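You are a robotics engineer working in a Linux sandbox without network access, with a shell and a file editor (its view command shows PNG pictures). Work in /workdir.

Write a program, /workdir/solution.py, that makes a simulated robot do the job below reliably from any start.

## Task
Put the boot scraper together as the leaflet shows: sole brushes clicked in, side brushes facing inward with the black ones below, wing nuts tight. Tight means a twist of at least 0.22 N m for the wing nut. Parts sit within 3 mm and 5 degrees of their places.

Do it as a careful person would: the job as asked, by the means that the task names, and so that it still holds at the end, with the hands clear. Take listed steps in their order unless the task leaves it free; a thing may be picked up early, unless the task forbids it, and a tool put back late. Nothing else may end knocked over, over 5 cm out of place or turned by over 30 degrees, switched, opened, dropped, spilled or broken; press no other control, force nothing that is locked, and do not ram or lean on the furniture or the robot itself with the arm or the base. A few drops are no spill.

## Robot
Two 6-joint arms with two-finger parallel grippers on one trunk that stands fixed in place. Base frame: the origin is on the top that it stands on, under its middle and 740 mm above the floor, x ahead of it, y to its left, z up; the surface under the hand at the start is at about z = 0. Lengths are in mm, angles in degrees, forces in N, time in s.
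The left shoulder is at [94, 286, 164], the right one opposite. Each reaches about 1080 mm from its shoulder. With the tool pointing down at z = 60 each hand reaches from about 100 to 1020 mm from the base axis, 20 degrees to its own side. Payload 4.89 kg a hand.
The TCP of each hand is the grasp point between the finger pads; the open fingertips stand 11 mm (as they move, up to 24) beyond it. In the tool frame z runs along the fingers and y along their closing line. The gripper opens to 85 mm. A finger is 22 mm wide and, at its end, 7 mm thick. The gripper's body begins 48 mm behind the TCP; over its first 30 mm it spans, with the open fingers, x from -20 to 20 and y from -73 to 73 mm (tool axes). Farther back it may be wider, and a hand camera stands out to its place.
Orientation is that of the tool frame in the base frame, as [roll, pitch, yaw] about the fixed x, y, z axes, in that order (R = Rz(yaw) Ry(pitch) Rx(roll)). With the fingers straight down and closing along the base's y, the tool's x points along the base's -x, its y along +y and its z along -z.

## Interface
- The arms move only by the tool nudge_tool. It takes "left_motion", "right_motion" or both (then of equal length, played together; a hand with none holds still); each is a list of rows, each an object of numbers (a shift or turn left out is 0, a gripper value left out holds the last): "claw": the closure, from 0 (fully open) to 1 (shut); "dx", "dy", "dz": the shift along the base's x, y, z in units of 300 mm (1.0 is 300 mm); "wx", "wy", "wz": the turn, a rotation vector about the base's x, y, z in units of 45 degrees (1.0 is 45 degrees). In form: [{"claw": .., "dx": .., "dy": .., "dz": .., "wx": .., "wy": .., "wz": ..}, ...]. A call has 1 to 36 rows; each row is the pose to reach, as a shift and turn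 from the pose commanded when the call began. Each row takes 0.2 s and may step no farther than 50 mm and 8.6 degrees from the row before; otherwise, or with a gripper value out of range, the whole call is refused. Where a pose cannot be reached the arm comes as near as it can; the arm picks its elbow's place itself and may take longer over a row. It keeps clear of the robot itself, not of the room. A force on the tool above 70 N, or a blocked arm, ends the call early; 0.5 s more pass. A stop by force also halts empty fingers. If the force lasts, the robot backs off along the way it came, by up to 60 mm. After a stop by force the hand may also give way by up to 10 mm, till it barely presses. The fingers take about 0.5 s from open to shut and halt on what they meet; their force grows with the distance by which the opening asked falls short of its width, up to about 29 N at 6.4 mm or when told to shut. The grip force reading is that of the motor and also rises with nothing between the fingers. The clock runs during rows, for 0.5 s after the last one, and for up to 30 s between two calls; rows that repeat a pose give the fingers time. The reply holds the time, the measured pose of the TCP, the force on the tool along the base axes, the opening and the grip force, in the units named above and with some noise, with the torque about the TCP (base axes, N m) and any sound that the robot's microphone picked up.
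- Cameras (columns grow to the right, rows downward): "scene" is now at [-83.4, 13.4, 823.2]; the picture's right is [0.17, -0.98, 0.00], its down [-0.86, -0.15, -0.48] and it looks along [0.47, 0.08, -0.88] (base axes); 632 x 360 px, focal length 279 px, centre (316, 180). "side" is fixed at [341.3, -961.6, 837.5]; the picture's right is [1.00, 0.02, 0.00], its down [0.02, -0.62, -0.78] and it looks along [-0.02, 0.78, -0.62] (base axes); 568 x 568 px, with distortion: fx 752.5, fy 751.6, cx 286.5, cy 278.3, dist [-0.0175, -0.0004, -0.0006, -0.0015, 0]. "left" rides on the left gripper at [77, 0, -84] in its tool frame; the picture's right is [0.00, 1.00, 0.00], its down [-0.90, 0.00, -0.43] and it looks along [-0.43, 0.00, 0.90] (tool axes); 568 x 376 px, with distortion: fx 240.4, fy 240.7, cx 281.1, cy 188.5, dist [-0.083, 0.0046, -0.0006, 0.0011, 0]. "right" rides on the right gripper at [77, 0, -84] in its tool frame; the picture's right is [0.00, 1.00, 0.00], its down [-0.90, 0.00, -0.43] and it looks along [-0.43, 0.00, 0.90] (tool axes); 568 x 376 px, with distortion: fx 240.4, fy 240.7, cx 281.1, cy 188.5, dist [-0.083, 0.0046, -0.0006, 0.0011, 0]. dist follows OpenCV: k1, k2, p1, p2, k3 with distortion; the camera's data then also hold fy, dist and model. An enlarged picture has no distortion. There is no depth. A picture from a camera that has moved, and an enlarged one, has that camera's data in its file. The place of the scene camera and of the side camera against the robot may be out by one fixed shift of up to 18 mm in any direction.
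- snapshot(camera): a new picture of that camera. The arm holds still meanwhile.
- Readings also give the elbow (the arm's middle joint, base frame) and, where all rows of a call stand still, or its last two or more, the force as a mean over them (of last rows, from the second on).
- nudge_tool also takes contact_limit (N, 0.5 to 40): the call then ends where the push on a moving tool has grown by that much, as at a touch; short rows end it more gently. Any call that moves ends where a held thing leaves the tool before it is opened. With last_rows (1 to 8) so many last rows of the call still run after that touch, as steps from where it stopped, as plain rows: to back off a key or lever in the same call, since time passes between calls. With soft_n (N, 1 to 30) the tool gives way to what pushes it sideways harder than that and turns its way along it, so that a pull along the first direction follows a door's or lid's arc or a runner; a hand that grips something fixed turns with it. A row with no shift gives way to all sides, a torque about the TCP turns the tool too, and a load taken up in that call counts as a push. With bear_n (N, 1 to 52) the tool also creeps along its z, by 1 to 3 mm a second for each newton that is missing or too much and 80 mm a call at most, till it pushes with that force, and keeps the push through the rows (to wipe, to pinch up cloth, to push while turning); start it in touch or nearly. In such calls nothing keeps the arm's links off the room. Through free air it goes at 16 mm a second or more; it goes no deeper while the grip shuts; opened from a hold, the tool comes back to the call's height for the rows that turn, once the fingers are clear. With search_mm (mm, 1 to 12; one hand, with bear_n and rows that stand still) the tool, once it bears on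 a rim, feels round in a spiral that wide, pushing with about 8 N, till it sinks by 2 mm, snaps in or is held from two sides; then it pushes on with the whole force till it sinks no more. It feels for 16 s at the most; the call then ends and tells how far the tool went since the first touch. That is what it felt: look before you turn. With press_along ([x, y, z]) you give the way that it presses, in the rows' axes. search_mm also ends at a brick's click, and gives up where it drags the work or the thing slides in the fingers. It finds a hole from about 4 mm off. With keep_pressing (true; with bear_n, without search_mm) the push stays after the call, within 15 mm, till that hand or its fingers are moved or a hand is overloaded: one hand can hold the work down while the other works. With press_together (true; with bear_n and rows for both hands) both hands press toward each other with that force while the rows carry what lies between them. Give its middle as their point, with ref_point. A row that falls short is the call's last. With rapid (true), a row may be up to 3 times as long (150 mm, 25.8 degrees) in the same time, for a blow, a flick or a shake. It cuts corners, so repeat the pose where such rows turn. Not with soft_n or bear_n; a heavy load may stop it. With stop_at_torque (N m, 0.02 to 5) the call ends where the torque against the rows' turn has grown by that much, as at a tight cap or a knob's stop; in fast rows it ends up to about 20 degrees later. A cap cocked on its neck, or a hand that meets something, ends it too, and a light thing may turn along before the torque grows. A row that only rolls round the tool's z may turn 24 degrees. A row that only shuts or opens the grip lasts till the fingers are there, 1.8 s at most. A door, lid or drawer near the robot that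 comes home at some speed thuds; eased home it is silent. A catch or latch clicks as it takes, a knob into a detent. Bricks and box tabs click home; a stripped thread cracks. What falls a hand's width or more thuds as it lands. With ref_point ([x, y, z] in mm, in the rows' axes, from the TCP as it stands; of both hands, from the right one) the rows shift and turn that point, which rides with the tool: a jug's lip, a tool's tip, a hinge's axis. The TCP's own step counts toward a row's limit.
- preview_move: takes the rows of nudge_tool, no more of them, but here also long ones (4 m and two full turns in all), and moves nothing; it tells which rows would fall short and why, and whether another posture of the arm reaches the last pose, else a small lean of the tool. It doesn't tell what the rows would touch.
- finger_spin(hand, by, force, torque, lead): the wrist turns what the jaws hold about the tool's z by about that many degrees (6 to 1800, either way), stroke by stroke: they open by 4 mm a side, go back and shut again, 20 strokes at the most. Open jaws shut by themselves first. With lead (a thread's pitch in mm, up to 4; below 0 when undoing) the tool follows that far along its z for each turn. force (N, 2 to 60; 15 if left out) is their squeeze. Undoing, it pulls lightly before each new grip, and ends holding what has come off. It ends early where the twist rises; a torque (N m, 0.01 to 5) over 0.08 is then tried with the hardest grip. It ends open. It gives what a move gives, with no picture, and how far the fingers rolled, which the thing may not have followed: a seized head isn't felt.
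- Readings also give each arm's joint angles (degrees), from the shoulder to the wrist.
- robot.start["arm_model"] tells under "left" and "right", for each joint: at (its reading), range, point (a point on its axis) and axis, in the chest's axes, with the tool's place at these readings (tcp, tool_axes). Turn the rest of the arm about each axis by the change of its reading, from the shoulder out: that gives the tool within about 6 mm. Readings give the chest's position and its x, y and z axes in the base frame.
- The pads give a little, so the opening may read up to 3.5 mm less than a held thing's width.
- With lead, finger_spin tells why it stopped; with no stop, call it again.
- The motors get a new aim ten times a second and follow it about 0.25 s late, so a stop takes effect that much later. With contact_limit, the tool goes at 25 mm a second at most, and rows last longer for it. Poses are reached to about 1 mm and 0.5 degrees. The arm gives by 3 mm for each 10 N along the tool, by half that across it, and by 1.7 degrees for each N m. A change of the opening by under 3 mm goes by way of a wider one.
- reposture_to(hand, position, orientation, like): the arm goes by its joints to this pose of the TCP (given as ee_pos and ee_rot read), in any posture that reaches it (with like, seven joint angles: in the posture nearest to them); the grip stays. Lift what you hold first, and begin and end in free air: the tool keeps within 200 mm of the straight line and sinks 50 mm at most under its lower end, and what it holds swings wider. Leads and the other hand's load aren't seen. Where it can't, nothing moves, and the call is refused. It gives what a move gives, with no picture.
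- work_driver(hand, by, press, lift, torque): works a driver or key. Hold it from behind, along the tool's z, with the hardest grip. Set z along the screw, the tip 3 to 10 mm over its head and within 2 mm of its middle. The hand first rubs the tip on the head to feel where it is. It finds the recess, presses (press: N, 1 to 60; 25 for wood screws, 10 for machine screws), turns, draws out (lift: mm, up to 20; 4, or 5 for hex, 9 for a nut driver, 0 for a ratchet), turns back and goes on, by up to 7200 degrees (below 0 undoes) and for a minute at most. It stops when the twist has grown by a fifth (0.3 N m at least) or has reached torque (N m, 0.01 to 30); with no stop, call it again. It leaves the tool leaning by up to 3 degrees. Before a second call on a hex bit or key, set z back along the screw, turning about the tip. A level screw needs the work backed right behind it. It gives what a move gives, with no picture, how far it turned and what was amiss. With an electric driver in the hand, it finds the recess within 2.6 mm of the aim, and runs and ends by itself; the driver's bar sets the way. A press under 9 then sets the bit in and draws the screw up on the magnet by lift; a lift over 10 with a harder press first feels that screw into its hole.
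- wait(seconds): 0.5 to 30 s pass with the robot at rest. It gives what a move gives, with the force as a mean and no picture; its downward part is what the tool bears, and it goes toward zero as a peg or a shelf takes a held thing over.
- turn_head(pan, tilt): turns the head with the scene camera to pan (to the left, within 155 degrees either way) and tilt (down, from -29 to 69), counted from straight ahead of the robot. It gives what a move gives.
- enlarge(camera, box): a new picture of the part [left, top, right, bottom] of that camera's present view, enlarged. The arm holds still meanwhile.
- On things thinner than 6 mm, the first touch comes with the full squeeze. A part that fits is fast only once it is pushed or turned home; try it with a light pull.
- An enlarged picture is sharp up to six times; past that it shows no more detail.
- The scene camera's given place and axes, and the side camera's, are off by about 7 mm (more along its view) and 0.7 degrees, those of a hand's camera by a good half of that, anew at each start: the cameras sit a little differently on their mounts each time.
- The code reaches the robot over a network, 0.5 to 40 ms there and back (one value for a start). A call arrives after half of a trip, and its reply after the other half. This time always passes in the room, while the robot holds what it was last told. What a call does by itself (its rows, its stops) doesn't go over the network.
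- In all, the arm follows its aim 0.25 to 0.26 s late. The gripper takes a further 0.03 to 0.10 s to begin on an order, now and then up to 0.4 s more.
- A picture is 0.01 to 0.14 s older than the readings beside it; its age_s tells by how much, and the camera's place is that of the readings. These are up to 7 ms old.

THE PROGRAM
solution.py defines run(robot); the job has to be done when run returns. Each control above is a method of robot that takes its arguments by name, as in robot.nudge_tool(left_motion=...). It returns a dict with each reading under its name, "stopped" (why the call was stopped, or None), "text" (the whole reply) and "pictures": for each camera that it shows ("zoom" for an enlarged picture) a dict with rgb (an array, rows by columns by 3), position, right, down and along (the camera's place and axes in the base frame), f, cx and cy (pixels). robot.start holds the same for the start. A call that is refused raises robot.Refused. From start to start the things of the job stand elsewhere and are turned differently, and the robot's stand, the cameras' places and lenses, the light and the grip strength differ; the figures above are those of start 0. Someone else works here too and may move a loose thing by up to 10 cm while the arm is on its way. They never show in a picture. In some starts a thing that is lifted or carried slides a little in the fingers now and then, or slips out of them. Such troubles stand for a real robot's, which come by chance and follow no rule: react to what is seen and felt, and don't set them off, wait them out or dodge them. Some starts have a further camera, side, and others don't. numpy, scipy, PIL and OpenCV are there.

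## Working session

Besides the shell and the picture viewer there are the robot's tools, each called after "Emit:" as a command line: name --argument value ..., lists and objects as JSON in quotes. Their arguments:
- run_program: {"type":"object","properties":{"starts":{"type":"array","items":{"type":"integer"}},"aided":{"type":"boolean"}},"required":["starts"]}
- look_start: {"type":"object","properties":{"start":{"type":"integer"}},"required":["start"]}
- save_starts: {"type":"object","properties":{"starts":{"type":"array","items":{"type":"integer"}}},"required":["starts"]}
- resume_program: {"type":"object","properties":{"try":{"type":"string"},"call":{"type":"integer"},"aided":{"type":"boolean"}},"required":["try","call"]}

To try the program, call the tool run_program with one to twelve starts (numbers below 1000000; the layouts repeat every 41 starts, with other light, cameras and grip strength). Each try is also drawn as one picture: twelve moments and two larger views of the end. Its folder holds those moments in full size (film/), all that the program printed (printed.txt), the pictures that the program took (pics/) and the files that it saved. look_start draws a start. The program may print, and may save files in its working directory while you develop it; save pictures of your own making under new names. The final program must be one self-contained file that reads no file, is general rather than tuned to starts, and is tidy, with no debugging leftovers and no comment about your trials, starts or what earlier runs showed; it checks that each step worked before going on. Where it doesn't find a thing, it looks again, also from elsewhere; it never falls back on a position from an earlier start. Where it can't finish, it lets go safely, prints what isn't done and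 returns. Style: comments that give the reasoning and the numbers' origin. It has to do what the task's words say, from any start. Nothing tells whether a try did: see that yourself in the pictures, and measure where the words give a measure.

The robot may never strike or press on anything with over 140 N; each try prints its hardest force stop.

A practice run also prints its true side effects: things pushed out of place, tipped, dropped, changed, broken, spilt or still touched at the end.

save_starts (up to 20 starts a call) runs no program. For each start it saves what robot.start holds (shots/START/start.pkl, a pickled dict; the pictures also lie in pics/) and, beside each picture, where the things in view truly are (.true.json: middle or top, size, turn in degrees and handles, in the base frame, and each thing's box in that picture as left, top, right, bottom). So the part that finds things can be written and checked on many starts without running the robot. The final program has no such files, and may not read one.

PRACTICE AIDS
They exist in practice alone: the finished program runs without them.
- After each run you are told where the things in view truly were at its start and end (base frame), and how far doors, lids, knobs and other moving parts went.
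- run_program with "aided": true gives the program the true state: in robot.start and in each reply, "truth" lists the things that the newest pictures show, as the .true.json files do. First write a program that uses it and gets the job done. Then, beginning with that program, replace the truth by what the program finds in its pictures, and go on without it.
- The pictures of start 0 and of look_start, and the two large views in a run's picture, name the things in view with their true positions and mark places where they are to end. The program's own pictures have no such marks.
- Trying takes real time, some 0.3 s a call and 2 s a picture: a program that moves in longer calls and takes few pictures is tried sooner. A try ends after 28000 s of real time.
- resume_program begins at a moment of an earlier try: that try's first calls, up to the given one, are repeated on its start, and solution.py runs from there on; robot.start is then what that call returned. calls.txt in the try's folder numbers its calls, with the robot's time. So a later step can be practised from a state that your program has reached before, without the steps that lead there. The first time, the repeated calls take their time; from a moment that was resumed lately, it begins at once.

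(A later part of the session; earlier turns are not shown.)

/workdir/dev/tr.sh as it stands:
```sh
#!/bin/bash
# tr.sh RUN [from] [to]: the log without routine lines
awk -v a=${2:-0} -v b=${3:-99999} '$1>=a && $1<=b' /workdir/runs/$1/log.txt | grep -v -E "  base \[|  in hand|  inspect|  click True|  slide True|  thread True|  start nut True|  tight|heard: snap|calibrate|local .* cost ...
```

```bash
cd /workdir; awk '$1>=104 && $1<=147' runs/026_start167/all.txt | grep -E "^ +[0-9]+ [0-9.]+ [lr] r|base" | cut -c1-175; echo; grep -B14 pulled runs/025_start126/all.txt | tail -16 | cut -c1-170; for s in 135 136 137 138 139 140 141 142 165 171 172; do echo $s $(grep DROP runs/026_start$s/log.txt | awk '{print $4 substr($5,1,3)}') nat $(grep -c "held thing left" runs/026_start$s/log.txt); done
```

```text
   104 150.3 l r9 {'contact_limit': 7.0} [370.9, 476.8, 130.7] [-179.8, -0.1, 149.8] F [-0.5, 0.1, 0.6] M [-0.02, 0.01, 0.0] w 29.6  
   105 151.0 l r1  [369.4, 475.8, 129.8] [-179.8, -0.1, 149.8] F [0.0, 0.9, -0.8] M [0.02, -0.02, -0.01] w 29.6  
   106 154.2 l r10 {'contact_limit': 7.0} [370.7, 474.4, 76.8] [179.8, 0.2, 150.3] F [-0.6, 0.6, -0.8] M [0.0, 0.02, 0.0] w 29.6  
   107 154.9 l r1  [369.3, 474.8, 76.8] [179.8, 0.2, 150.3] F [1.0, 0.8, 0.4] M [0.02, -0.01, 0.03] w 29.6  
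   108 155.9 l r1  [368.8, 476.0, 75.9] [179.9, -0.4, 150.3] F [-1.8, 1.8, -0.9] M [0.0, 0.05, -0.06] w 7.7  
   109 159.3 l r19  [376.9, 490.6, 73.7] [-179.5, -0.3, 150.3] F [0.4, -0.3, 0.4] M [0.1, 0.01, 0.01] w 7.7 stopped in row 15 (left hand): the force on the tool passed its lim
   110 160.2 l r1  [376.9, 490.6, 73.7] [-179.5, -0.3, 150.3] F [0.2, 0.1, 0.8] M [0.03, 0.0, -0.01] w 30.3  
   111 163.1 l r12  [377.5, 489.3, 180.3] [-179.6, -0.3, 150.3] F [1.0, -1.1, 0.6] M [0.01, -0.02, -0.03] w 30.3  
 115   163   base [-0.   0.1] 0.33 true-est [0.5 0.6] dz -0.5 yaw 0.2 tilt 0
 119   163   base [0.  0.1] 0.01 true-est [0.5 0.6] dz -0.5 yaw 0.2 tilt 0
   120 168.1 l r1  [376.8, 490.8, 180.2] [-179.8, -0.2, 149.7] F [-0.7, -0.4, -0.2] M [-0.01, -0.05, -0.01] w 30.3  
   121 171.1 l r9 {'contact_limit': 7.0} [377.1, 491.4, 129.6] [179.9, 0.0, 150.3] F [0.7, -0.2, 0.1] M [-0.01, 0.01, 0.03] w 30.3  
   122 174.4 l r10 {'contact_limit': 7.0} [376.7, 490.2, 76.7] [-180.0, 0.0, 149.8] F [0.0, -0.7, -0.1] M [-0.05, -0.02, 0.01] w 30.3  
   123 175.7 l r1  [376.8, 490.5, 76.8] [179.9, 0.0, 149.8] F [0.5, 2.0, 0.3] M [0.11, -0.07, -0.01] w 7.5  
   124 178.2 l r13  [380.1, 496.4, 75.4] [-179.5, 0.0, 149.7] F [0.0, 0.0, -0.3] M [0.01, -0.03, -0.06] w 7.5 stopped in row 10 (left hand): the force on the tool passed its l
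   125 179.1 l r1  [380.1, 496.4, 75.4] [-179.5, 0.0, 149.7] F [0.4, -0.2, -0.2] M [0.03, 0.04, 0.01] w 30.2  
   126 182.0 l r12  [380.3, 495.4, 181.5] [-179.6, 0.0, 149.7] F [-0.4, 0.0, 0.4] M [-0.02, 0.01, 0.0] w 30.2  
 130   182   base [-0.1 -0.2] 0.11 true-est [ 0.3 -0.1] dz -0.5 yaw 0.1 tilt 0
 134   182   base [ 0.  -0.1] -0.02 true-est [ 0.2 -0.1] dz -0.5 yaw 0.1 tilt 0
   135 187.1 l r1  [381.1, 496.7, 179.2] [-179.5, 0.0, 149.7] F [0.4, 0.2, -0.4] M [0.0, -0.01, -0.03] w 30.2  
   136 190.1 l r9 {'contact_limit': 7.0} [379.2, 496.4, 130.1] [179.9, -0.2, 150.3] F [0.2, -0.5, 0.2] M [-0.01, -0.02, -0.01] w 30.2  
   137 193.3 l r10 {'contact_limit': 7.0} [379.4, 497.0, 75.1] [179.9, -0.2, 150.3] F [-0.3, -0.2, 0.2] M [-0.02, 0.01, -0.02] w 30.2  
   138 194.0 l r1  [379.2, 497.0, 76.3] [179.7, 0.5, 149.8] F [0.1, 0.9, 0.4] M [0.01, -0.01, -0.02] w 30.2  
   139 194.8 l r1  [379.6, 496.0, 76.0] [-179.8, 0.2, 149.8] F [-0.2, -0.6, -0.6] M [-0.02, -0.01, -0.01] w 30.2  
   140 195.7 l r1  [380.0, 496.4, 76.1] [179.8, -0.2, 149.8] F [0.6, 2.0, -0.3] M [0.04, -0.05, 0.02] w 7.6  
   141 198.8 l r13  [388.8, 510.7, 74.7] [-179.4, -0.3, 149.7] F [-9.7, -16.6, -6.5] M [0.18, 0.07, 0.05] w 7.6  
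   142 200.2 l r1  [388.7, 510.6, 74.7] [-179.5, -0.3, 149.7] F [-0.6, -0.6, 0.3] M [0.02, 0.06, 0.0] w 30.2  
   143 203.1 l r12  [392.3, 514.8, 183.0] [-180.0, 0.0, 149.7] F [1.0, -0.7, 0.4] M [0.03, 0.01, 0.02] w 30.2  
 147   203   base [-0.2  0.1] 0.16 true-est [0.7 0.7] dz -0.5 yaw -0.1 tilt 0

--
   95 144.0 l r7  [192.6, 14.8, 178.8] [156.1, -1.0, -179.6] F [-0.6, 0.1, 0.1] M [-0.02, 0.0, 0.0] w 63.9  
  96   144   round [170.  81.] 45 ['*black si (169 78 z0 y1) 0.81 true-est [ 0.9 -0.9] dz 0.0 yaw -0.9 tilt 3']
  96   144 PULL [308.4 378.1]
   97 154.5 l r13  [371.1, 475.3, 179.9] [-179.9, 0.0, 150.2] F [0.4, 0.8, -0.6] M [-0.01, 0.02, -0.02] w 63.9  
 100   154   base [-0.1  0.3] -0.05 true-est [ 0.7 -0.3] dz -0.5 yaw -0.4 tilt 0
   101 155.6 l r1  [368.5, 476.5, 181.2] [180.0, 0.0, 149.7] F [0.2, -0.1, 0.6] M [-0.04, 0.03, -0.02] w 30.1  
   102 158.8 l r10 {'contact_limit': 7.0} [368.8, 476.4, 130.5] [-179.9, 0.0, 150.2] F [-0.3, 0.0, 0.2] M [-0.03, -0.01, -0.01] w 30.1  
   103 162.1 l r10 {'contact_limit': 7.0} [368.8, 475.9, 76.1] [179.7, -0.1, 149.7] F [0.2, -0.1, -0.1] M [0.0, -0.01, -0.01] w 30.1  
   104 163.0 l r1  [368.7, 476.1, 76.2] [179.7, -0.1, 149.7] F [-0.7, 1.2, 0.2] M [0.07, 0.06, 0.02] w 7.7  
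   105 167.5 l r20  [384.6, 502.6, 74.2] [-179.4, -0.2, 149.7] F [-11.3, -19.2, 0.4] M [-0.12, 0.07, -0.03] w 7.7  
   106 169.0 l r5  [390.4, 510.5, 75.1] [-179.4, -0.2, 149.7] F [-11.4, -21.1, 0.5] M [-0.09, 0.17, 0.02] w 7.7  
   107 170.4 l r1  [390.3, 510.4, 75.0] [-179.4, -0.2, 149.7] F [-0.6, -1.2, -0.4] M [0.01, -0.02, -0.04] w 30.1  
   108 173.3 l r12  [394.4, 516.9, 182.9] [179.7, -0.1, 150.2] F [0.3, -0.2, 0.0] M [-0.01, -0.01, 0.0] w 30.1  
 112   173   base [-0.6  0.3] 0.35 true-est [0.7 0.1] dz -0.5 yaw 0.3 tilt 0
 112   173   pulled [329.3 412.9]
135 Csol Csle Bsle Bsle Cbla Byel Bwin Awin Bwin nat 1
136 Bsol Bsle Asle Bsle nat 0
137 Csol Csol Bscr Csle Bsle Bsle Bbla Byel nat 0
138 Asol Cscr Bsle Csle Asle Bsle Cbla Bbla nat 1
139 Csol Bsol Bscr Bsle Asle Asle nat 4
140 Csol Csol Cscr Bsle Bsle Bsle Csle Bbla Byel nat 3
141 Bsol Asol Bscr nat 0
142 Asol nat 2
165 Bsol Asol Bsle Bsle Cbla Cyel Cyel Cwin nat 0
171 Asol Bsle Csle Asle Cyel Byel Cwin nat 0
172 Bsol Asol nat 0
```

```bash
cd /workdir; W=150 dev/tr.sh 026_start142 | grep -v -E "FITTED|known|CLOSE|search " | head -40;  echo; W=150 dev/tr.sh 026_start141 300 | grep -v -E "FITTED|known|CLOSE|search " | head -32; echo;  W=150 dev/tr.sh 026_start172 100| grep -v -E "FITTED|known|CLOSE|search " | head -30
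```

```text
 73 65 survey [740. 536.] 22 [] 15
 73 65 PICK left sole bru (214 -270 z0 y17) 0.80 o 52 cost 24.87
 79 101 T pick_up : the sole brush needs another grip
 81 105 PICK right sole bru (475 438 z0 y15) 0.96 o 52 cost 36
 100 161 PUT sole bru (145 6 z0 y90) 1.00
 100 161 PICK right sole bru (145 6 z0 y90) 1.00 o 52 cost 0
 115 185 DROP A sole brush [145. 6. 179.6 0.3 35. 89. ]
 116 186 ! ['heard: thud'] None
 119 191 T fit : the sole brush has slipped out of the fingers
 127 199 round [145.1 6.2] 120 ['*U.sole b (96 19 z0 y103) 0.98 t-e [1. 0.7] dz 0.0 yaw -0.0 tilt 180']
 135 215 round [95.9 19.2] 45 ['*U.sole b (95 20 z0 y103) 0.92 t-e [0. 0.4] dz 0.0 yaw 0.2 tilt 180']
 135 215 PICK left *U.sole b (95 20 z0 y103) 0.92 o 56 cost 104.19
 151 260 PUT *U.sole b (145 6 z0 y90) 1.00
 160 274 round [145. 6.] 45 ['*U.sole b (150 6 z0 y86) 0.98 t-e [ 0.3 -0.6] dz 0.0 yaw -0.5 tilt 180']
 160 274 PICK left *U.sole b (150 6 z0 y86) 0.98 o 52 cost -100
 177 327 PUT *L.sole b (120 231 z0 y0) 1.00
 188 342 round [120. 231.] 45 ['*L.sole b (120 234 z0 y0) 0.98 t-e [-0.2 -1. ] dz 0.0 yaw -0.0 tilt 96']
 188 342 PICK left *L.sole b (120 234 z0 y0) 0.98 o 52 cost 66
 208 415 T put_down : there is no room to put the sole brush down
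 212 430 ! [] stopped in row 14 (left hand): the held thing left the tool; the commanded pose is now the measured one
 213 432 T put_down : the sole brush has slipped out of the fingers
 221 441 round [289. 29.6] 120 ['*L.sole b (336 -30 z10 y118) 0.90 t-e [-1.3 -1.1] dz 3.0 yaw 0.4 tilt 96']
 229 458 round [336.4 -30.3] 45 ['*L.sole b (337 -31 z12 y118) 0.96 t-e [-1. -1.1] dz 0.6 yaw 0.1 tilt 96']
 229 458 PICK left *L.sole b (337 -31 z12 y118) 0.96 o 52 cost 70.19
 243 511 PUT *L.sole b (370 406 z0 y315) 1.00
 252 521 round [370. 406.] 45 ['*L.sole b (370 409 z0 y315) 0.95 t-e [ 0.3 -0.4] dz 0.0 yaw -0.1 tilt 96']
 252 521 PICK left *L.sole b (370 409 z0 y315) 0.95 o 52 cost 12
 265 567 PUT *L.sole b (420 406 z0 y225) 1.00
 273 574 round [420. 406.] 45 ['*L.sole b (421 405 z0 y225) 0.94 t-e [0.3 0.2] dz 0.0 yaw 0.1 tilt 96']
 273 574 PICK left *L.sole b (421 405 z0 y225) 0.94 o 52 cost 12
 285 616 PUT *L.sole b (420 406 z0 y225) 1.00
 293 626 round [420. 406.] 45 ['*L.sole b (422 405 z0 y225) 0.89 t-e [ 0.2 -0.5] dz 0.0 yaw -0.2 tilt 96']
 293 626 PICK left *L.sole b (422 405 z0 y225) 0.89 o 52 cost 12
 304 667 PUT *L.sole b (420 406 z0 y225) 1.00
 312 674 round [420. 406.] 45 ['*L.sole b (423 406 z0 y226) 0.94 t-e [ 0.6 -0.4] dz 0.0 yaw -0.6 tilt 96']
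 312 674 PICK left *L.sole b (423 406 z0 y226) 0.94 o 52 cost 12
 324 716 PUT *L.sole b (420 406 z0 y225) 1.00
 332 722 round [420. 406.] 45 ['*L.sole b (422 405 z0 y225) 0.93 t-e [-0. -0.] dz 0.0 yaw 0.4 tilt 96']
 332 722 PICK left *L.sole b (422 405 z0 y225) 0.93 o 52 cost 12
 343 761 PUT *L.sole b (420 406 z0 y225) 1.00

 306 600 PUT *sole bru (120 706 z0 y90) 1.00
 315 616 round [120. 706.] 45 ['*sole bru (119 706 z0 y91) 0.95 t-e [0.5 0.4] dz 0.0 yaw 0.5 tilt 0']
 315 616 PICK left sole bru (119 706 z0 y91) 0.95 o 52 cost 0
 343 663 PICK right scraper (441 368 z0 y97) 1.00 o 30 cost 34.91
 360 694 DROP B scraper bar [264. 412.2 181.4 0. -0.3 80.6]
 361 695 ! ['heard: thud'] None
 363 698 T fit : the scraper bar has slipped out of the fingers
 375 720 round [264.2 412. ] 120 []
 383 738 round [310.4 420. ] 170 ['*L.scrape (166 317 z18 y71) 0.52 t-e [-8.1 8.4] dz -18.0 yaw -1.9 tilt 90']
 411 795 round [154.5 310.9] 45 ['*L.scrape (155 312 z0 y69) 0.96 t-e [0.4 0.3] dz 0.0 yaw 0.3 tilt 90']
 411 795 SHOVE False *L.scrape (155 312 z0 y69) 0.96
 411 795 PICK left black si (170 181 z0 y45) 1.00 o 66 cost 0
 427 840 PUT black si (470 381 z0 y90) 1.00
 436 854 round [155.1 311.5] 45 ['*L.scrape (154 311 z0 y69) 0.96 t-e [ 1. -0.7] dz 0.0 yaw 0.5 tilt 90']
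 436 854 SHOVE False *L.scrape (154 311 z0 y69) 0.96
 436 854 T advance : no scraper bar can be got at
 444 873 round [154. 311.3] 120 ['*L.scrape (154 311 z0 y69) 0.93 t-e [ 1.1 -0.4] dz 0.0 yaw 0.2 tilt 90']
 452 890 round [154.2 311.1] 45 ['*L.scrape (154 311 z0 y69) 0.95 t-e [ 1.2 -1.1] dz 0.0 yaw 0.3 tilt 90']
 452 890 SHOVE False *L.scrape (154 311 z0 y69) 0.95
 452 890 T advance : no scraper bar can be got at
 460 906 round [153.5 311.2] 120 ['*L.scrape (154 311 z0 y69) 0.94 t-e [ 1. -0.3] dz 0.0 yaw 0.1 tilt 90']
 468 925 round [154.4 311.2] 45 ['*L.scrape (154 311 z0 y69) 0.95 t-e [ 1.3 -1. ] dz 0.0 yaw 0.3 tilt 90']
 468 925 SHOVE False *L.scrape (154 311 z0 y69) 0.95
 468 925 T advance : no scraper bar can be got at
 476 944 round [153.6 311.2] 120 ['*L.scrape (154 311 z0 y69) 0.94 t-e [ 0.9 -0.4] dz 0.0 yaw -0.1 tilt 90']
 484 962 round [154.4 311.3] 45 ['*L.scrape (153 311 z0 y69) 0.96 t-e [ 1.4 -1.2] dz 0.0 yaw 0.2 tilt 90']
 484 962 SHOVE False *L.scrape (153 311 z0 y69) 0.96
 484 962 T advance : no scraper bar can be got at
 492 981 round [153.4 311.1] 120 ['*L.scrape (154 311 z0 y69) 0.94 t-e [ 0.7 -0.3] dz 0.0 yaw 0.1 tilt 90']
 500 1000 round [154.4 311.4] 45 ['*L.scrape (153 311 z0 y69) 0.96 t-e [ 1.2 -1.2] dz 0.0 yaw 0.3 tilt 90']
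 500 1000 SHOVE False *L.scrape (153 311 z0 y69) 0.96
 500 1000 T advance : no scraper bar can be got at

 100 149 round [ 145. -144.] 45 ['*sole bru (144 -140 z0 y135) 0.87 t-e [-2.9 1.4] dz 0.0 yaw -0.1 tilt 0']
 100 149 PICK right sole bru (144 -140 z0 y135) 0.87 o 52 cost 0
 110 172 DROP B sole brush [282.8 118.1 177.6 0.1 -0. 88.4]
 111 174 ! ['heard: thud'] None
 113 176 T fit : the sole brush has slipped out of the fingers
 121 186 round [282.8 117.5] 120 ['*sole bru (284 119 z12 y88) 0.96 t-e [-2.4 1.7] dz 7.8 yaw -0.2 tilt 0']
 129 202 round [283.8 119.4] 45 ['*sole bru (283 119 z15 y88) 0.98 t-e [-2. 1.] dz 4.8 yaw 0.3 tilt 0']
 129 202 PICK left *sole bru (283 119 z15 y88) 0.98 o 52 cost 41.97
 144 257 PUT *sole bru (120 -94 z0 y270) 1.00
 155 276 round [120. -94.] 45 ['*sole bru (120 -91 z0 y90) 0.94 t-e [-1.6 -0.8] dz 0.0 yaw 0.2 tilt 0']
 155 276 PICK right sole bru (120 -91 z0 y90) 0.94 o 52 cost 0
 177 320 PICK left sole bru (409 504 z0 y170) 0.61 o 56 cost 97.35
 197 378 PUT *sole bru (120 -94 z0 y270) 1.00
 208 398 round [120. -94.] 45 ['*sole bru (123 -93 z0 y90) 0.95 t-e [-1.5 -0.6] dz 0.0 yaw 0.0 tilt 0']
 208 398 PICK right sole bru (123 -93 z0 y90) 0.95 o 52 cost 0
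 217 422 DROP A sole brush [124.2 -94.2 180.1 -0.5 35.2 90.4]
 218 423 ! ['heard: thud'] None
 221 427 T fit : the sole brush has slipped out of the fingers
 229 435 round [124.2 -94. ] 120 ['*sole bru (26 -104 z0 y52) 0.69 t-e [-2. 14.1] dz 0.0 yaw 0.4 tilt 96']
 239 459 round [ 26.3 -104.2] 45 ['*sole bru (25 -105 z0 y51) 0.68 t-e [-0.3 13.7] dz 0.0 yaw 0.5 tilt 96']
 239 459 PICK right sole bru (25 -105 z0 y51) 0.68 o 52 cost 27
 242 468 T inspect : the sole brush is not where it was
 254 486 round [ 24.9 -105.4] 120 ['*sole bru (24 -104 z0 y51) 0.45 t-e [-0.4 12.1] dz 0.0 yaw 0.6 tilt 96']
 264 500 round [303.8 84.7] 170 ['*U.sole b (274 235 z24 y7) 0.37 t-e [ -19.8 -131.5] dz -10.8 yaw 89.9 tilt 0']
 291 552 round [ 37.4 -85.2] 45 []
 291 552 T look_closely : the sole brush is not where it seemed to be
 302 567 round [ 37.4 -85.2] 120 ['*sole bru (24 -104 z0 y52) 0.45 t-e [-0.7 12.2] dz 0.0 yaw 0.3 tilt 96']
 312 583 round [303.8 84.7] 170 []
 350 648 round [ 24. -104.] 45 []
 350 648 T look_closely : the sole brush is not where it seemed to be
```

```bash
cd /workdir; wc -l src/*.py; cat src/p91_handle.py
```

```text
    24 src/p0_head.py
    91 src/p1_geom.py
   117 src/p2_room.py
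   139 src/p3_picture.py
   320 src/p4_hand.py
   153 src/p5_things.py
   263 src/p6_find.py
   144 src/p7_fit.py
   254 src/p8_grip.py
   279 src/p90_look.py
   338 src/p91_handle.py
   117 src/p92_job.py
  2239 total


# ---------------------------------------------------------------- handling parts

def pick_up(grip, part):
    hand, room = grip.hand, grip.hand.room
    hand.travel(at_height(grip.pose(part), TRAVEL_Z), grip.opening)
    if not part.astray:  # such a one has just been looked at
        if not hand.creep(grip.pose(part) + lift(LOOK_RISE)):
            hand.shunned.append(hand.pose)
            raise PartLost(f"something is in the way over the {part.kind.name}", part)
        seen = inspect(hand, part)
        room.exchange(part, seen)
        part = seen
    pose = grip.pose(part)
    if way_down_gap(hand, pose, grip.opening, room.boxes(without=part))[0] <= 0:
        raise Trouble(f"the {part.kind.name} needs another grip")
    askew = grip.askew or part.astray
    try:
        hand.settle(at_height(pose, min(pose[2] + part.kind.height + 4, TRAVEL_Z)), 1.0)
        if not part.astray:
            hand.settle(pose)
        elif not hand.creep(pose, 4):  # what it lies on is in the way; the tips go deeper as they shut
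            hand.follow(hand.pose + lift(1 + fingertip(grip.width) - fingertip(grip.opening)))
        hand.hold(1, 0)
        if hand.width < 4 or (abs(hand.width - grip.width) > 4 and not askew):
            raise Trouble(f"the fingers did not close on the {part.kind.name}")
    except Trouble as trouble:
        hand.shunned.append(pose)
        room.fumbles += 1
        raise PartLost(str(trouble), part) from trouble
    room.exchange(part)
    room.fumbles = 0
    # The pads centre the part and line it up; only its place along them is left to chance.
    along = (hand.pose - pose)[:2] @ heading(part.yaw + grip.local[5]) * heading(grip.local[5])
    local = grip.level + np.r_[along, hand.pose[2] - pose[2], 0, 0, 0]
    hand.grip = replace(grip, local=local, width=hand.width, askew=askew)
    if not (grip.local[3:5].any() or askew or part.kind is SOLE):  # a sole's shadow blurs its ends
        along, across, score = seen_in_hand(hand)
        if score > LEAST_FIT[part.kind]:
            hand.grip.shift(along)
            # What shows beside the middle between the pads is an error of the camera's place.
            hand.camera.mount[0] -= 0.5 * np.clip(across, -1, 1)
    hand.lift_out()


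def seen_in_hand(hand):
    """Where the carried part shows, against where it is taken to be: along, across, and the fit."""
    part = hand.grip.part(hand.pose)
    seen = measure(hand.zoom(part.corners(8)), part, OUTLINES[part.kind], (5, 3), TURN_REACH[part.kind])
    return np.r_[(seen.xy - part.xy) @ about_z(hand.pose[5])[:2, :2], seen.score]


def put_down(hand, places=None):
    """Puts the carried part on the table, turned up if its grip is made for that.

    If it can, it takes a spot from which the part is well taken up for one of the places.
    """
    room = hand.room
    places = places or [place for place in room.empty_places() if place.kind is hand.grip.kind.standing]
    for _ in range(3):
        best = replace(hand.grip.righted or hand.grip, width=hand.grip.width)
        for grip, wanted, gap in ((best, places, 12), (best, None, 12), (best, None, 4), (hand.grip, None, GRIP_GAP)):
            if spot := best_spot(grip, wanted, gap):
                break
        else:
            break
        hand.grip, pose = grip, grip.pose(spot)
        hand.travel(at_height(pose, TRAVEL_Z))
        if hand.creep(pose + lift(15), 4):
            hand.follow([pose + lift(height) for height in np.arange(14, -40, -1.5)], contact_limit=3)
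        if hand.pose[2] < pose[2] + (45 if hand.grip.askew else 14):  # one held askew may hang low
            hand.sink(pose[2] + 2, 5)
            room.loose.append(replace(spot, score=1.0, astray=hand.grip.askew))
            hand.let_go()
            hand.line(hand.aim - np.r_[20 * tool_axes(hand.aim)[:, 2], 0, 0, 0], step=3)  # a finger may be under it
            hand.rise()
            return
        room.clutter.append(spot.box())
        hand.grip = replace(hand.grip, askew=True)
        hand.rise()
    raise Trouble(f"there is no room to put the {hand.grip.kind.name} down")


def set_aside(hands, parts, places=None):
    """Moves the part that is easiest to get at to a better spot. Tells if any could be got at."""
    picks = [(grip, part) for part in parts if (grip := easiest_grip(hands, part))]
    if picks:
        grip, part = min(picks, key=lambda pick: pick[0].cost)
        pick_up(grip, part)
        put_down(grip.hand, places)
    return bool(picks)


def shove(hands, part):
    """Pushes a part with shut fingers to where it is easier to grip. Tells if there was such a way."""
    room = hands[0].room
    room.exchange(part)  # once pushed, it is not in the way where it is now
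    way = next((way for way in shoves(hands, part) if way[0].route(way[0].aim, at_height(way[1], TRAVEL_Z))), None)
    room.loose.append(part)
    if way is None:
        return False
    hand, start, end, goal = way
    hand.travel(at_height(start, TRAVEL_Z), 0)
    hand.shunned.append(start)
    if not hand.creep(start, 4):
        hand.follow(hand.pose + lift(2))
    hand.creep(at_height(end, hand.aim[2]), 8)
    room.exchange(part, replace(goal, xy=goal.xy + (hand.pose - end)[:2], astray=True))
    room.fumbles = 0
    hand.line(hand.pose + 5 * (start - end) / stride(start - end))
    hand.rise()
    return True


def pull_base(hands):
    """Pulls the base by a stud, as little as will do, if the arms cannot work at all its places."""
    room = hands[0].room
    base = room.base
    for distance, stud in itertools.product((20, 32, 45, 70, 100), STUDS):
        # A pull straight away from the middle does not turn the base.
        goal = replace(base, xy=base.points([*(distance * stud / norm(stud)), 0])[:2])
        if box_distance(goal.corners(), room.furniture() + room.clutter).min() > 3 and not out_of_reach(hands, goal, 8):
            break
    else:
        raise Trouble("there is no place for the base at which the arms can work")
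    swept = [replace(base, xy=xy).box() for xy in np.linspace(base.xy, goal.xy, 4)]
    in_the_way = [part for part in room.loose
                  if box_distance(on_table(part.spine()[:, :2]), swept).min() < part.kind.width / 2 + 5]
    if in_the_way:
        room.clutter += swept
        try:
            if not set_aside(hands, in_the_way):
                raise Trouble("a part that cannot be got at lies in the way of the base")
        finally:
            room.clutter = [shape for shape in room.clutter if shape not in swept]
        return

    # Half way up the stud the fingertips are above the soles, and the palm is above the stud's top.
    stack = [place.z + place.kind.height for place in room.filled if place.kind in (SLEEVE, BLACK, YELLOW)]
    z = max([50] + stack) + 2 + fingertip(8)
    ways = [(min(way_down_gap(hand, hand.arm.unwound([make_pose(at.points([*stud, 0]), z, yaw) for at in (base, goal)]),
                              30, room.furniture())), hand, yaw) for hand in hands for yaw in ANY_YAW]
    # Best of all, a finger pushes the stud with its face.
    pull = (goal.xy - base.xy) / distance
    gap, hand, yaw = max(ways, key=lambda way: min(way[0], 20) - 8 * abs(pull @ heading(way[2])))
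    if gap < GRIP_GAP:
        raise Trouble("the base cannot be got at")
    locate_base(hand, hand.arm.unwound(make_pose(base.points([*stud, 0]), TRAVEL_Z, yaw)))
    if norm(room.base.xy - base.xy) < 5:
        pose = hand.arm.unwound(make_pose(room.base.points([*stud, 0]), z, yaw))
        hand.travel(at_height(pose, TRAVEL_Z), 30)
        hand.settle(at_height(pose, STUD_TOP + 30), 1.0)
        hand.settle(pose)
        hand.hold(1, 0)
        start = hand.pose
        # The base takes 25 N to slide, under which the arm gives by 4 mm.
        hand.line(start + np.r_[goal.xy - base.xy + 4 * pull, 2, 0, 0, 0], step=2)
        hand.aim = hand.pose
        hand.hold(1, 30)
        room.base = replace(room.base, xy=room.base.xy + (hand.pose - start)[:2])
        hand.rise()
        locate_base(hand, hand.aim)


# ---------------------------------------------------------------- fitting parts

# Height of a part's underside just before it meets the base: fences 19, slots 33, studs 100.4.
ENTRY = {SOLE: 23.0, BAR: 36.0, **dict.fromkeys((SLEEVE, BLACK, YELLOW, NUT), STUD_TOP + 3)}
# A part that shows farther than this from its place in the fingers is gripped anew. Sleeves find their way anyhow.
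MOST_SLIDE = {SOLE: 4.0, BAR: 1.2, SLEEVE: 4.0, BLACK: 1.2, YELLOW: 1.2, NUT: 1.8}
PITCH = 1.25  # of the M8 studs
TIGHT = 0.38  # N m; 0.22 is asked, a reading strays by 0.05, and the thread bears 0.9


def line_up(hand, place, yaw):
    """Takes the carried part to just above its place, and returns the pose at which it is home."""
    room = hand.room
    locate_base(hand, at_height(hand.grip.pose(place.on(room.base, yaw)), TRAVEL_Z))
    home = hand.grip.pose(place.on(room.base, yaw))
    if way_down_gap(hand, home, place.kind.opening, room.furniture())[0] <= 0:
        raise Trouble("the base has moved out of this hand's reach")
    if stride(at_height(home, TRAVEL_Z) - hand.aim) > 10:
        hand.travel(at_height(home, TRAVEL_Z))
    entry = lift(ENTRY[place.kind] - place.z)
    hand.settle(home + entry + lift(6), 1.0)
    along = seen_in_hand(hand)[0]
    if abs(along) > MOST_SLIDE[place.kind]:
        raise Trouble(f"the {place.kind.name} has slid in the fingers")
    if place.kind is SOLE:  # against the dark plate its end shows well, though by half a mm too short
        hand.grip.shift(along + 0.5)
        home = hand.grip.pose(place.on(room.base, yaw))
    hand.settle(home + entry)
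    return home


def click_in(hand):
    """A sole brush snaps in under 8 N, or under 16 N if its ramps have to guide it."""
    room, before = hand.room, hand.room.heard
    for force in (2, 5, 10, 16):
        hand.hold(6, bear_n=force)
        heard = room.heard[len(before):]
        if force >= 10 and heard.rfind("snap") > heard.rfind("pop"):
            room.heard = before
            return True
    return False


def slide_in(hand, home):
    """Lowers a long part into its slots or over its studs. Where it catches, it is tried a little aside."""
    way = 1
    for attempt, shift in enumerate([(0, 0), (1, 0), (-1, 0), (0, 1), (0, -1), (2, 0), (-2, 0)]):
        if attempt:
            aside = about_z(home[5])[:2, :2] @ shift * 0.9 * way
            goal = np.r_[home[:2] + aside, hand.pose[2] + 2.5, home[3:]]
            hand.follow(goal)
            hand.correct(goal)
        # 3 N on one end would turn it in the fingers; the last edge to catch on lies 20 below the first.
        past = max(home[2], home[2] + ENTRY[hand.grip.kind] - hand.grip.part(home).z - 28)
        if hand.sink(past, 2.2) < 3.5 and hand.sink(home[2], 4) < 3.5:
            return True
        if not attempt:  # away from the end that the moment shows to bear
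            way = np.sign(hand.moment[:2] @ heading(home[5] + 90)) or 1
    return False


def thread_on(hand):
    """Lowers a sleeve until the gripper's body, 48 behind the TCP, is just over the stud."""
    end = STUD_TOP - 48 + 3
    for width in (2, 3, 4):
        if hand.sink(end, 5) < 2:
            return True
        hand.hold(2, bear_n=5, search_mm=width)
    return hand.sink(end, 5) < 2


def start_nut(hand):
    """Sets the nut on the stud's tip and gives it half a turn, which takes up the thread."""
    hand.hold(10, bear_n=2.5)
    nut = hand.grip.part(hand.pose)
    hand.follow([hand.grip.pose(replace(nut, yaw=nut.yaw - turn)) for turn in np.linspace(0, 178, 24)],
                bear_n=3, stop_at_torque=0.3)
    return hand.tug()


def tighten(hand, first):
    """Turns the started nut down in strokes of half a turn, each from the pose first, until it is tight."""
    nut = Thing(NUT, first[:2], 0)
    for stroke in range(1, 19):
        start = first - lift(stroke * PITCH / 2)
        hand.hold(1, 50)  # wider than the wings
        hand.roll(start[5] - hand.aim[5])
        hand.settle(start, 0.8)
        hand.hold(1, 0)
        if hand.width < NUT.width - 5:
            raise PartLost("the wing nut is not between the fingers", nut)
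        if hand.roll(-180, PITCH / 2, stop_at_torque=0.2):
            continue
        twists = [0]
        while hand.aim[5] > start[5] - 180:  # at rest the reading is a mean, and a true one
            hand.follow([hand.aim - [0, 0, 0, 0, 0, 5]] * 4)
            twists.append(hand.moment[2])
            if np.mean(twists[-2:]) > TIGHT:
                if stroke < 7:  # it has 6.5 mm to go, which is ten strokes
                    hand.room.faults.append("a wing nut binds before it is down")
                return
    raise PartLost("the wing nut has not taken up the thread", nut)


def fit(hand, place, yaw):
    room, kind = hand.room, place.kind
    home = line_up(hand, place, yaw)
    entry = hand.aim
    if kind is SOLE:
        done = click_in(hand)
    elif kind is NUT:
        done = start_nut(hand)
    else:
        done = thread_on(hand) if kind is SLEEVE else slide_in(hand, home)
    if not done:
        raise Trouble(f"the {kind.name} did not go home")
    if kind is NUT:
        nut = hand.grip.part(hand.pose)
        first = make_pose(nut.xy, STUD_TOP - 0.9 + hand.grip.local[2], entry[5])
        hand.grip = None
        tighten(hand, first)
        hand.hold(1, 50)
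    else:
        hand.let_go()
    room.filled.append(place)
    hand.rise()


def press_on(hands, place):
    """Presses on the part at a place with the fingertips. Tells if it then has its height."""
    room, kind = hands[0].room, place.kind
    ways = [(gap, hand, yaw) for hand in hands for yaw, gap in fitting_gaps(hand, place, room.base).items()
            if (yaw - place.yaws[0]) % 180 == 90 * (kind is SOLE) or kind is SLEEVE]
    _, hand, yaw = max(ways, key=lambda way: way[0])
    width = 11 if kind is SLEEVE else 0  # astride the stud
    middle = [0, -13.5 * (kind in (BLACK, YELLOW)), kind.height + fingertip(width)]  # between a side brush's holes

    def on_top():
        top = place.on(room.base).points(middle)
        return hand.arm.unwound(make_pose(top, top[2], room.base.yaw + yaw))

    locate_base(hand, at_height(on_top(), TRAVEL_Z))
    hand.travel(at_height(on_top(), TRAVEL_Z), width)
    if hand.creep(at_height(on_top(), STUD_TOP + 55), 3):
        hand.correct(at_height(on_top(), STUD_TOP + 55), 1.0)
        hand.creep(on_top() + lift(8), 3)
    if hand.sink(on_top()[2] - 6, 4) < 12 and kind is SOLE:
        hand.hold(6, bear_n=18)
        hand.hold(3, bear_n=4)
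    above = hand.pose[2] - on_top()[2]
    hand.rise()
    return abs(above) < (1.5 if kind is SOLE else 3)


def press_home(hands, part):
    """If a part has fallen onto an empty place of its own, presses it home. Tells if that worked."""
    room = hands[0].room
    for place in room.empty_places():
        if part.kind is not NUT and place.holds(part, room.base) and press_on(hands, place):
            room.exchange(part)
            room.filled.append(place)
            return True
    return False


def reseat_soles(hands):
    """Presses the sole brushes in again after one has been heard to pop out."""
    room = hands[0].room
    for place in [place for place in room.filled if place.kind is SOLE]:
        if not press_on(hands, place):
            room.filled.remove(place)
            room.loose.append(replace(place.on(room.base), score=1.0, astray=True))
    room.heard = ""
```

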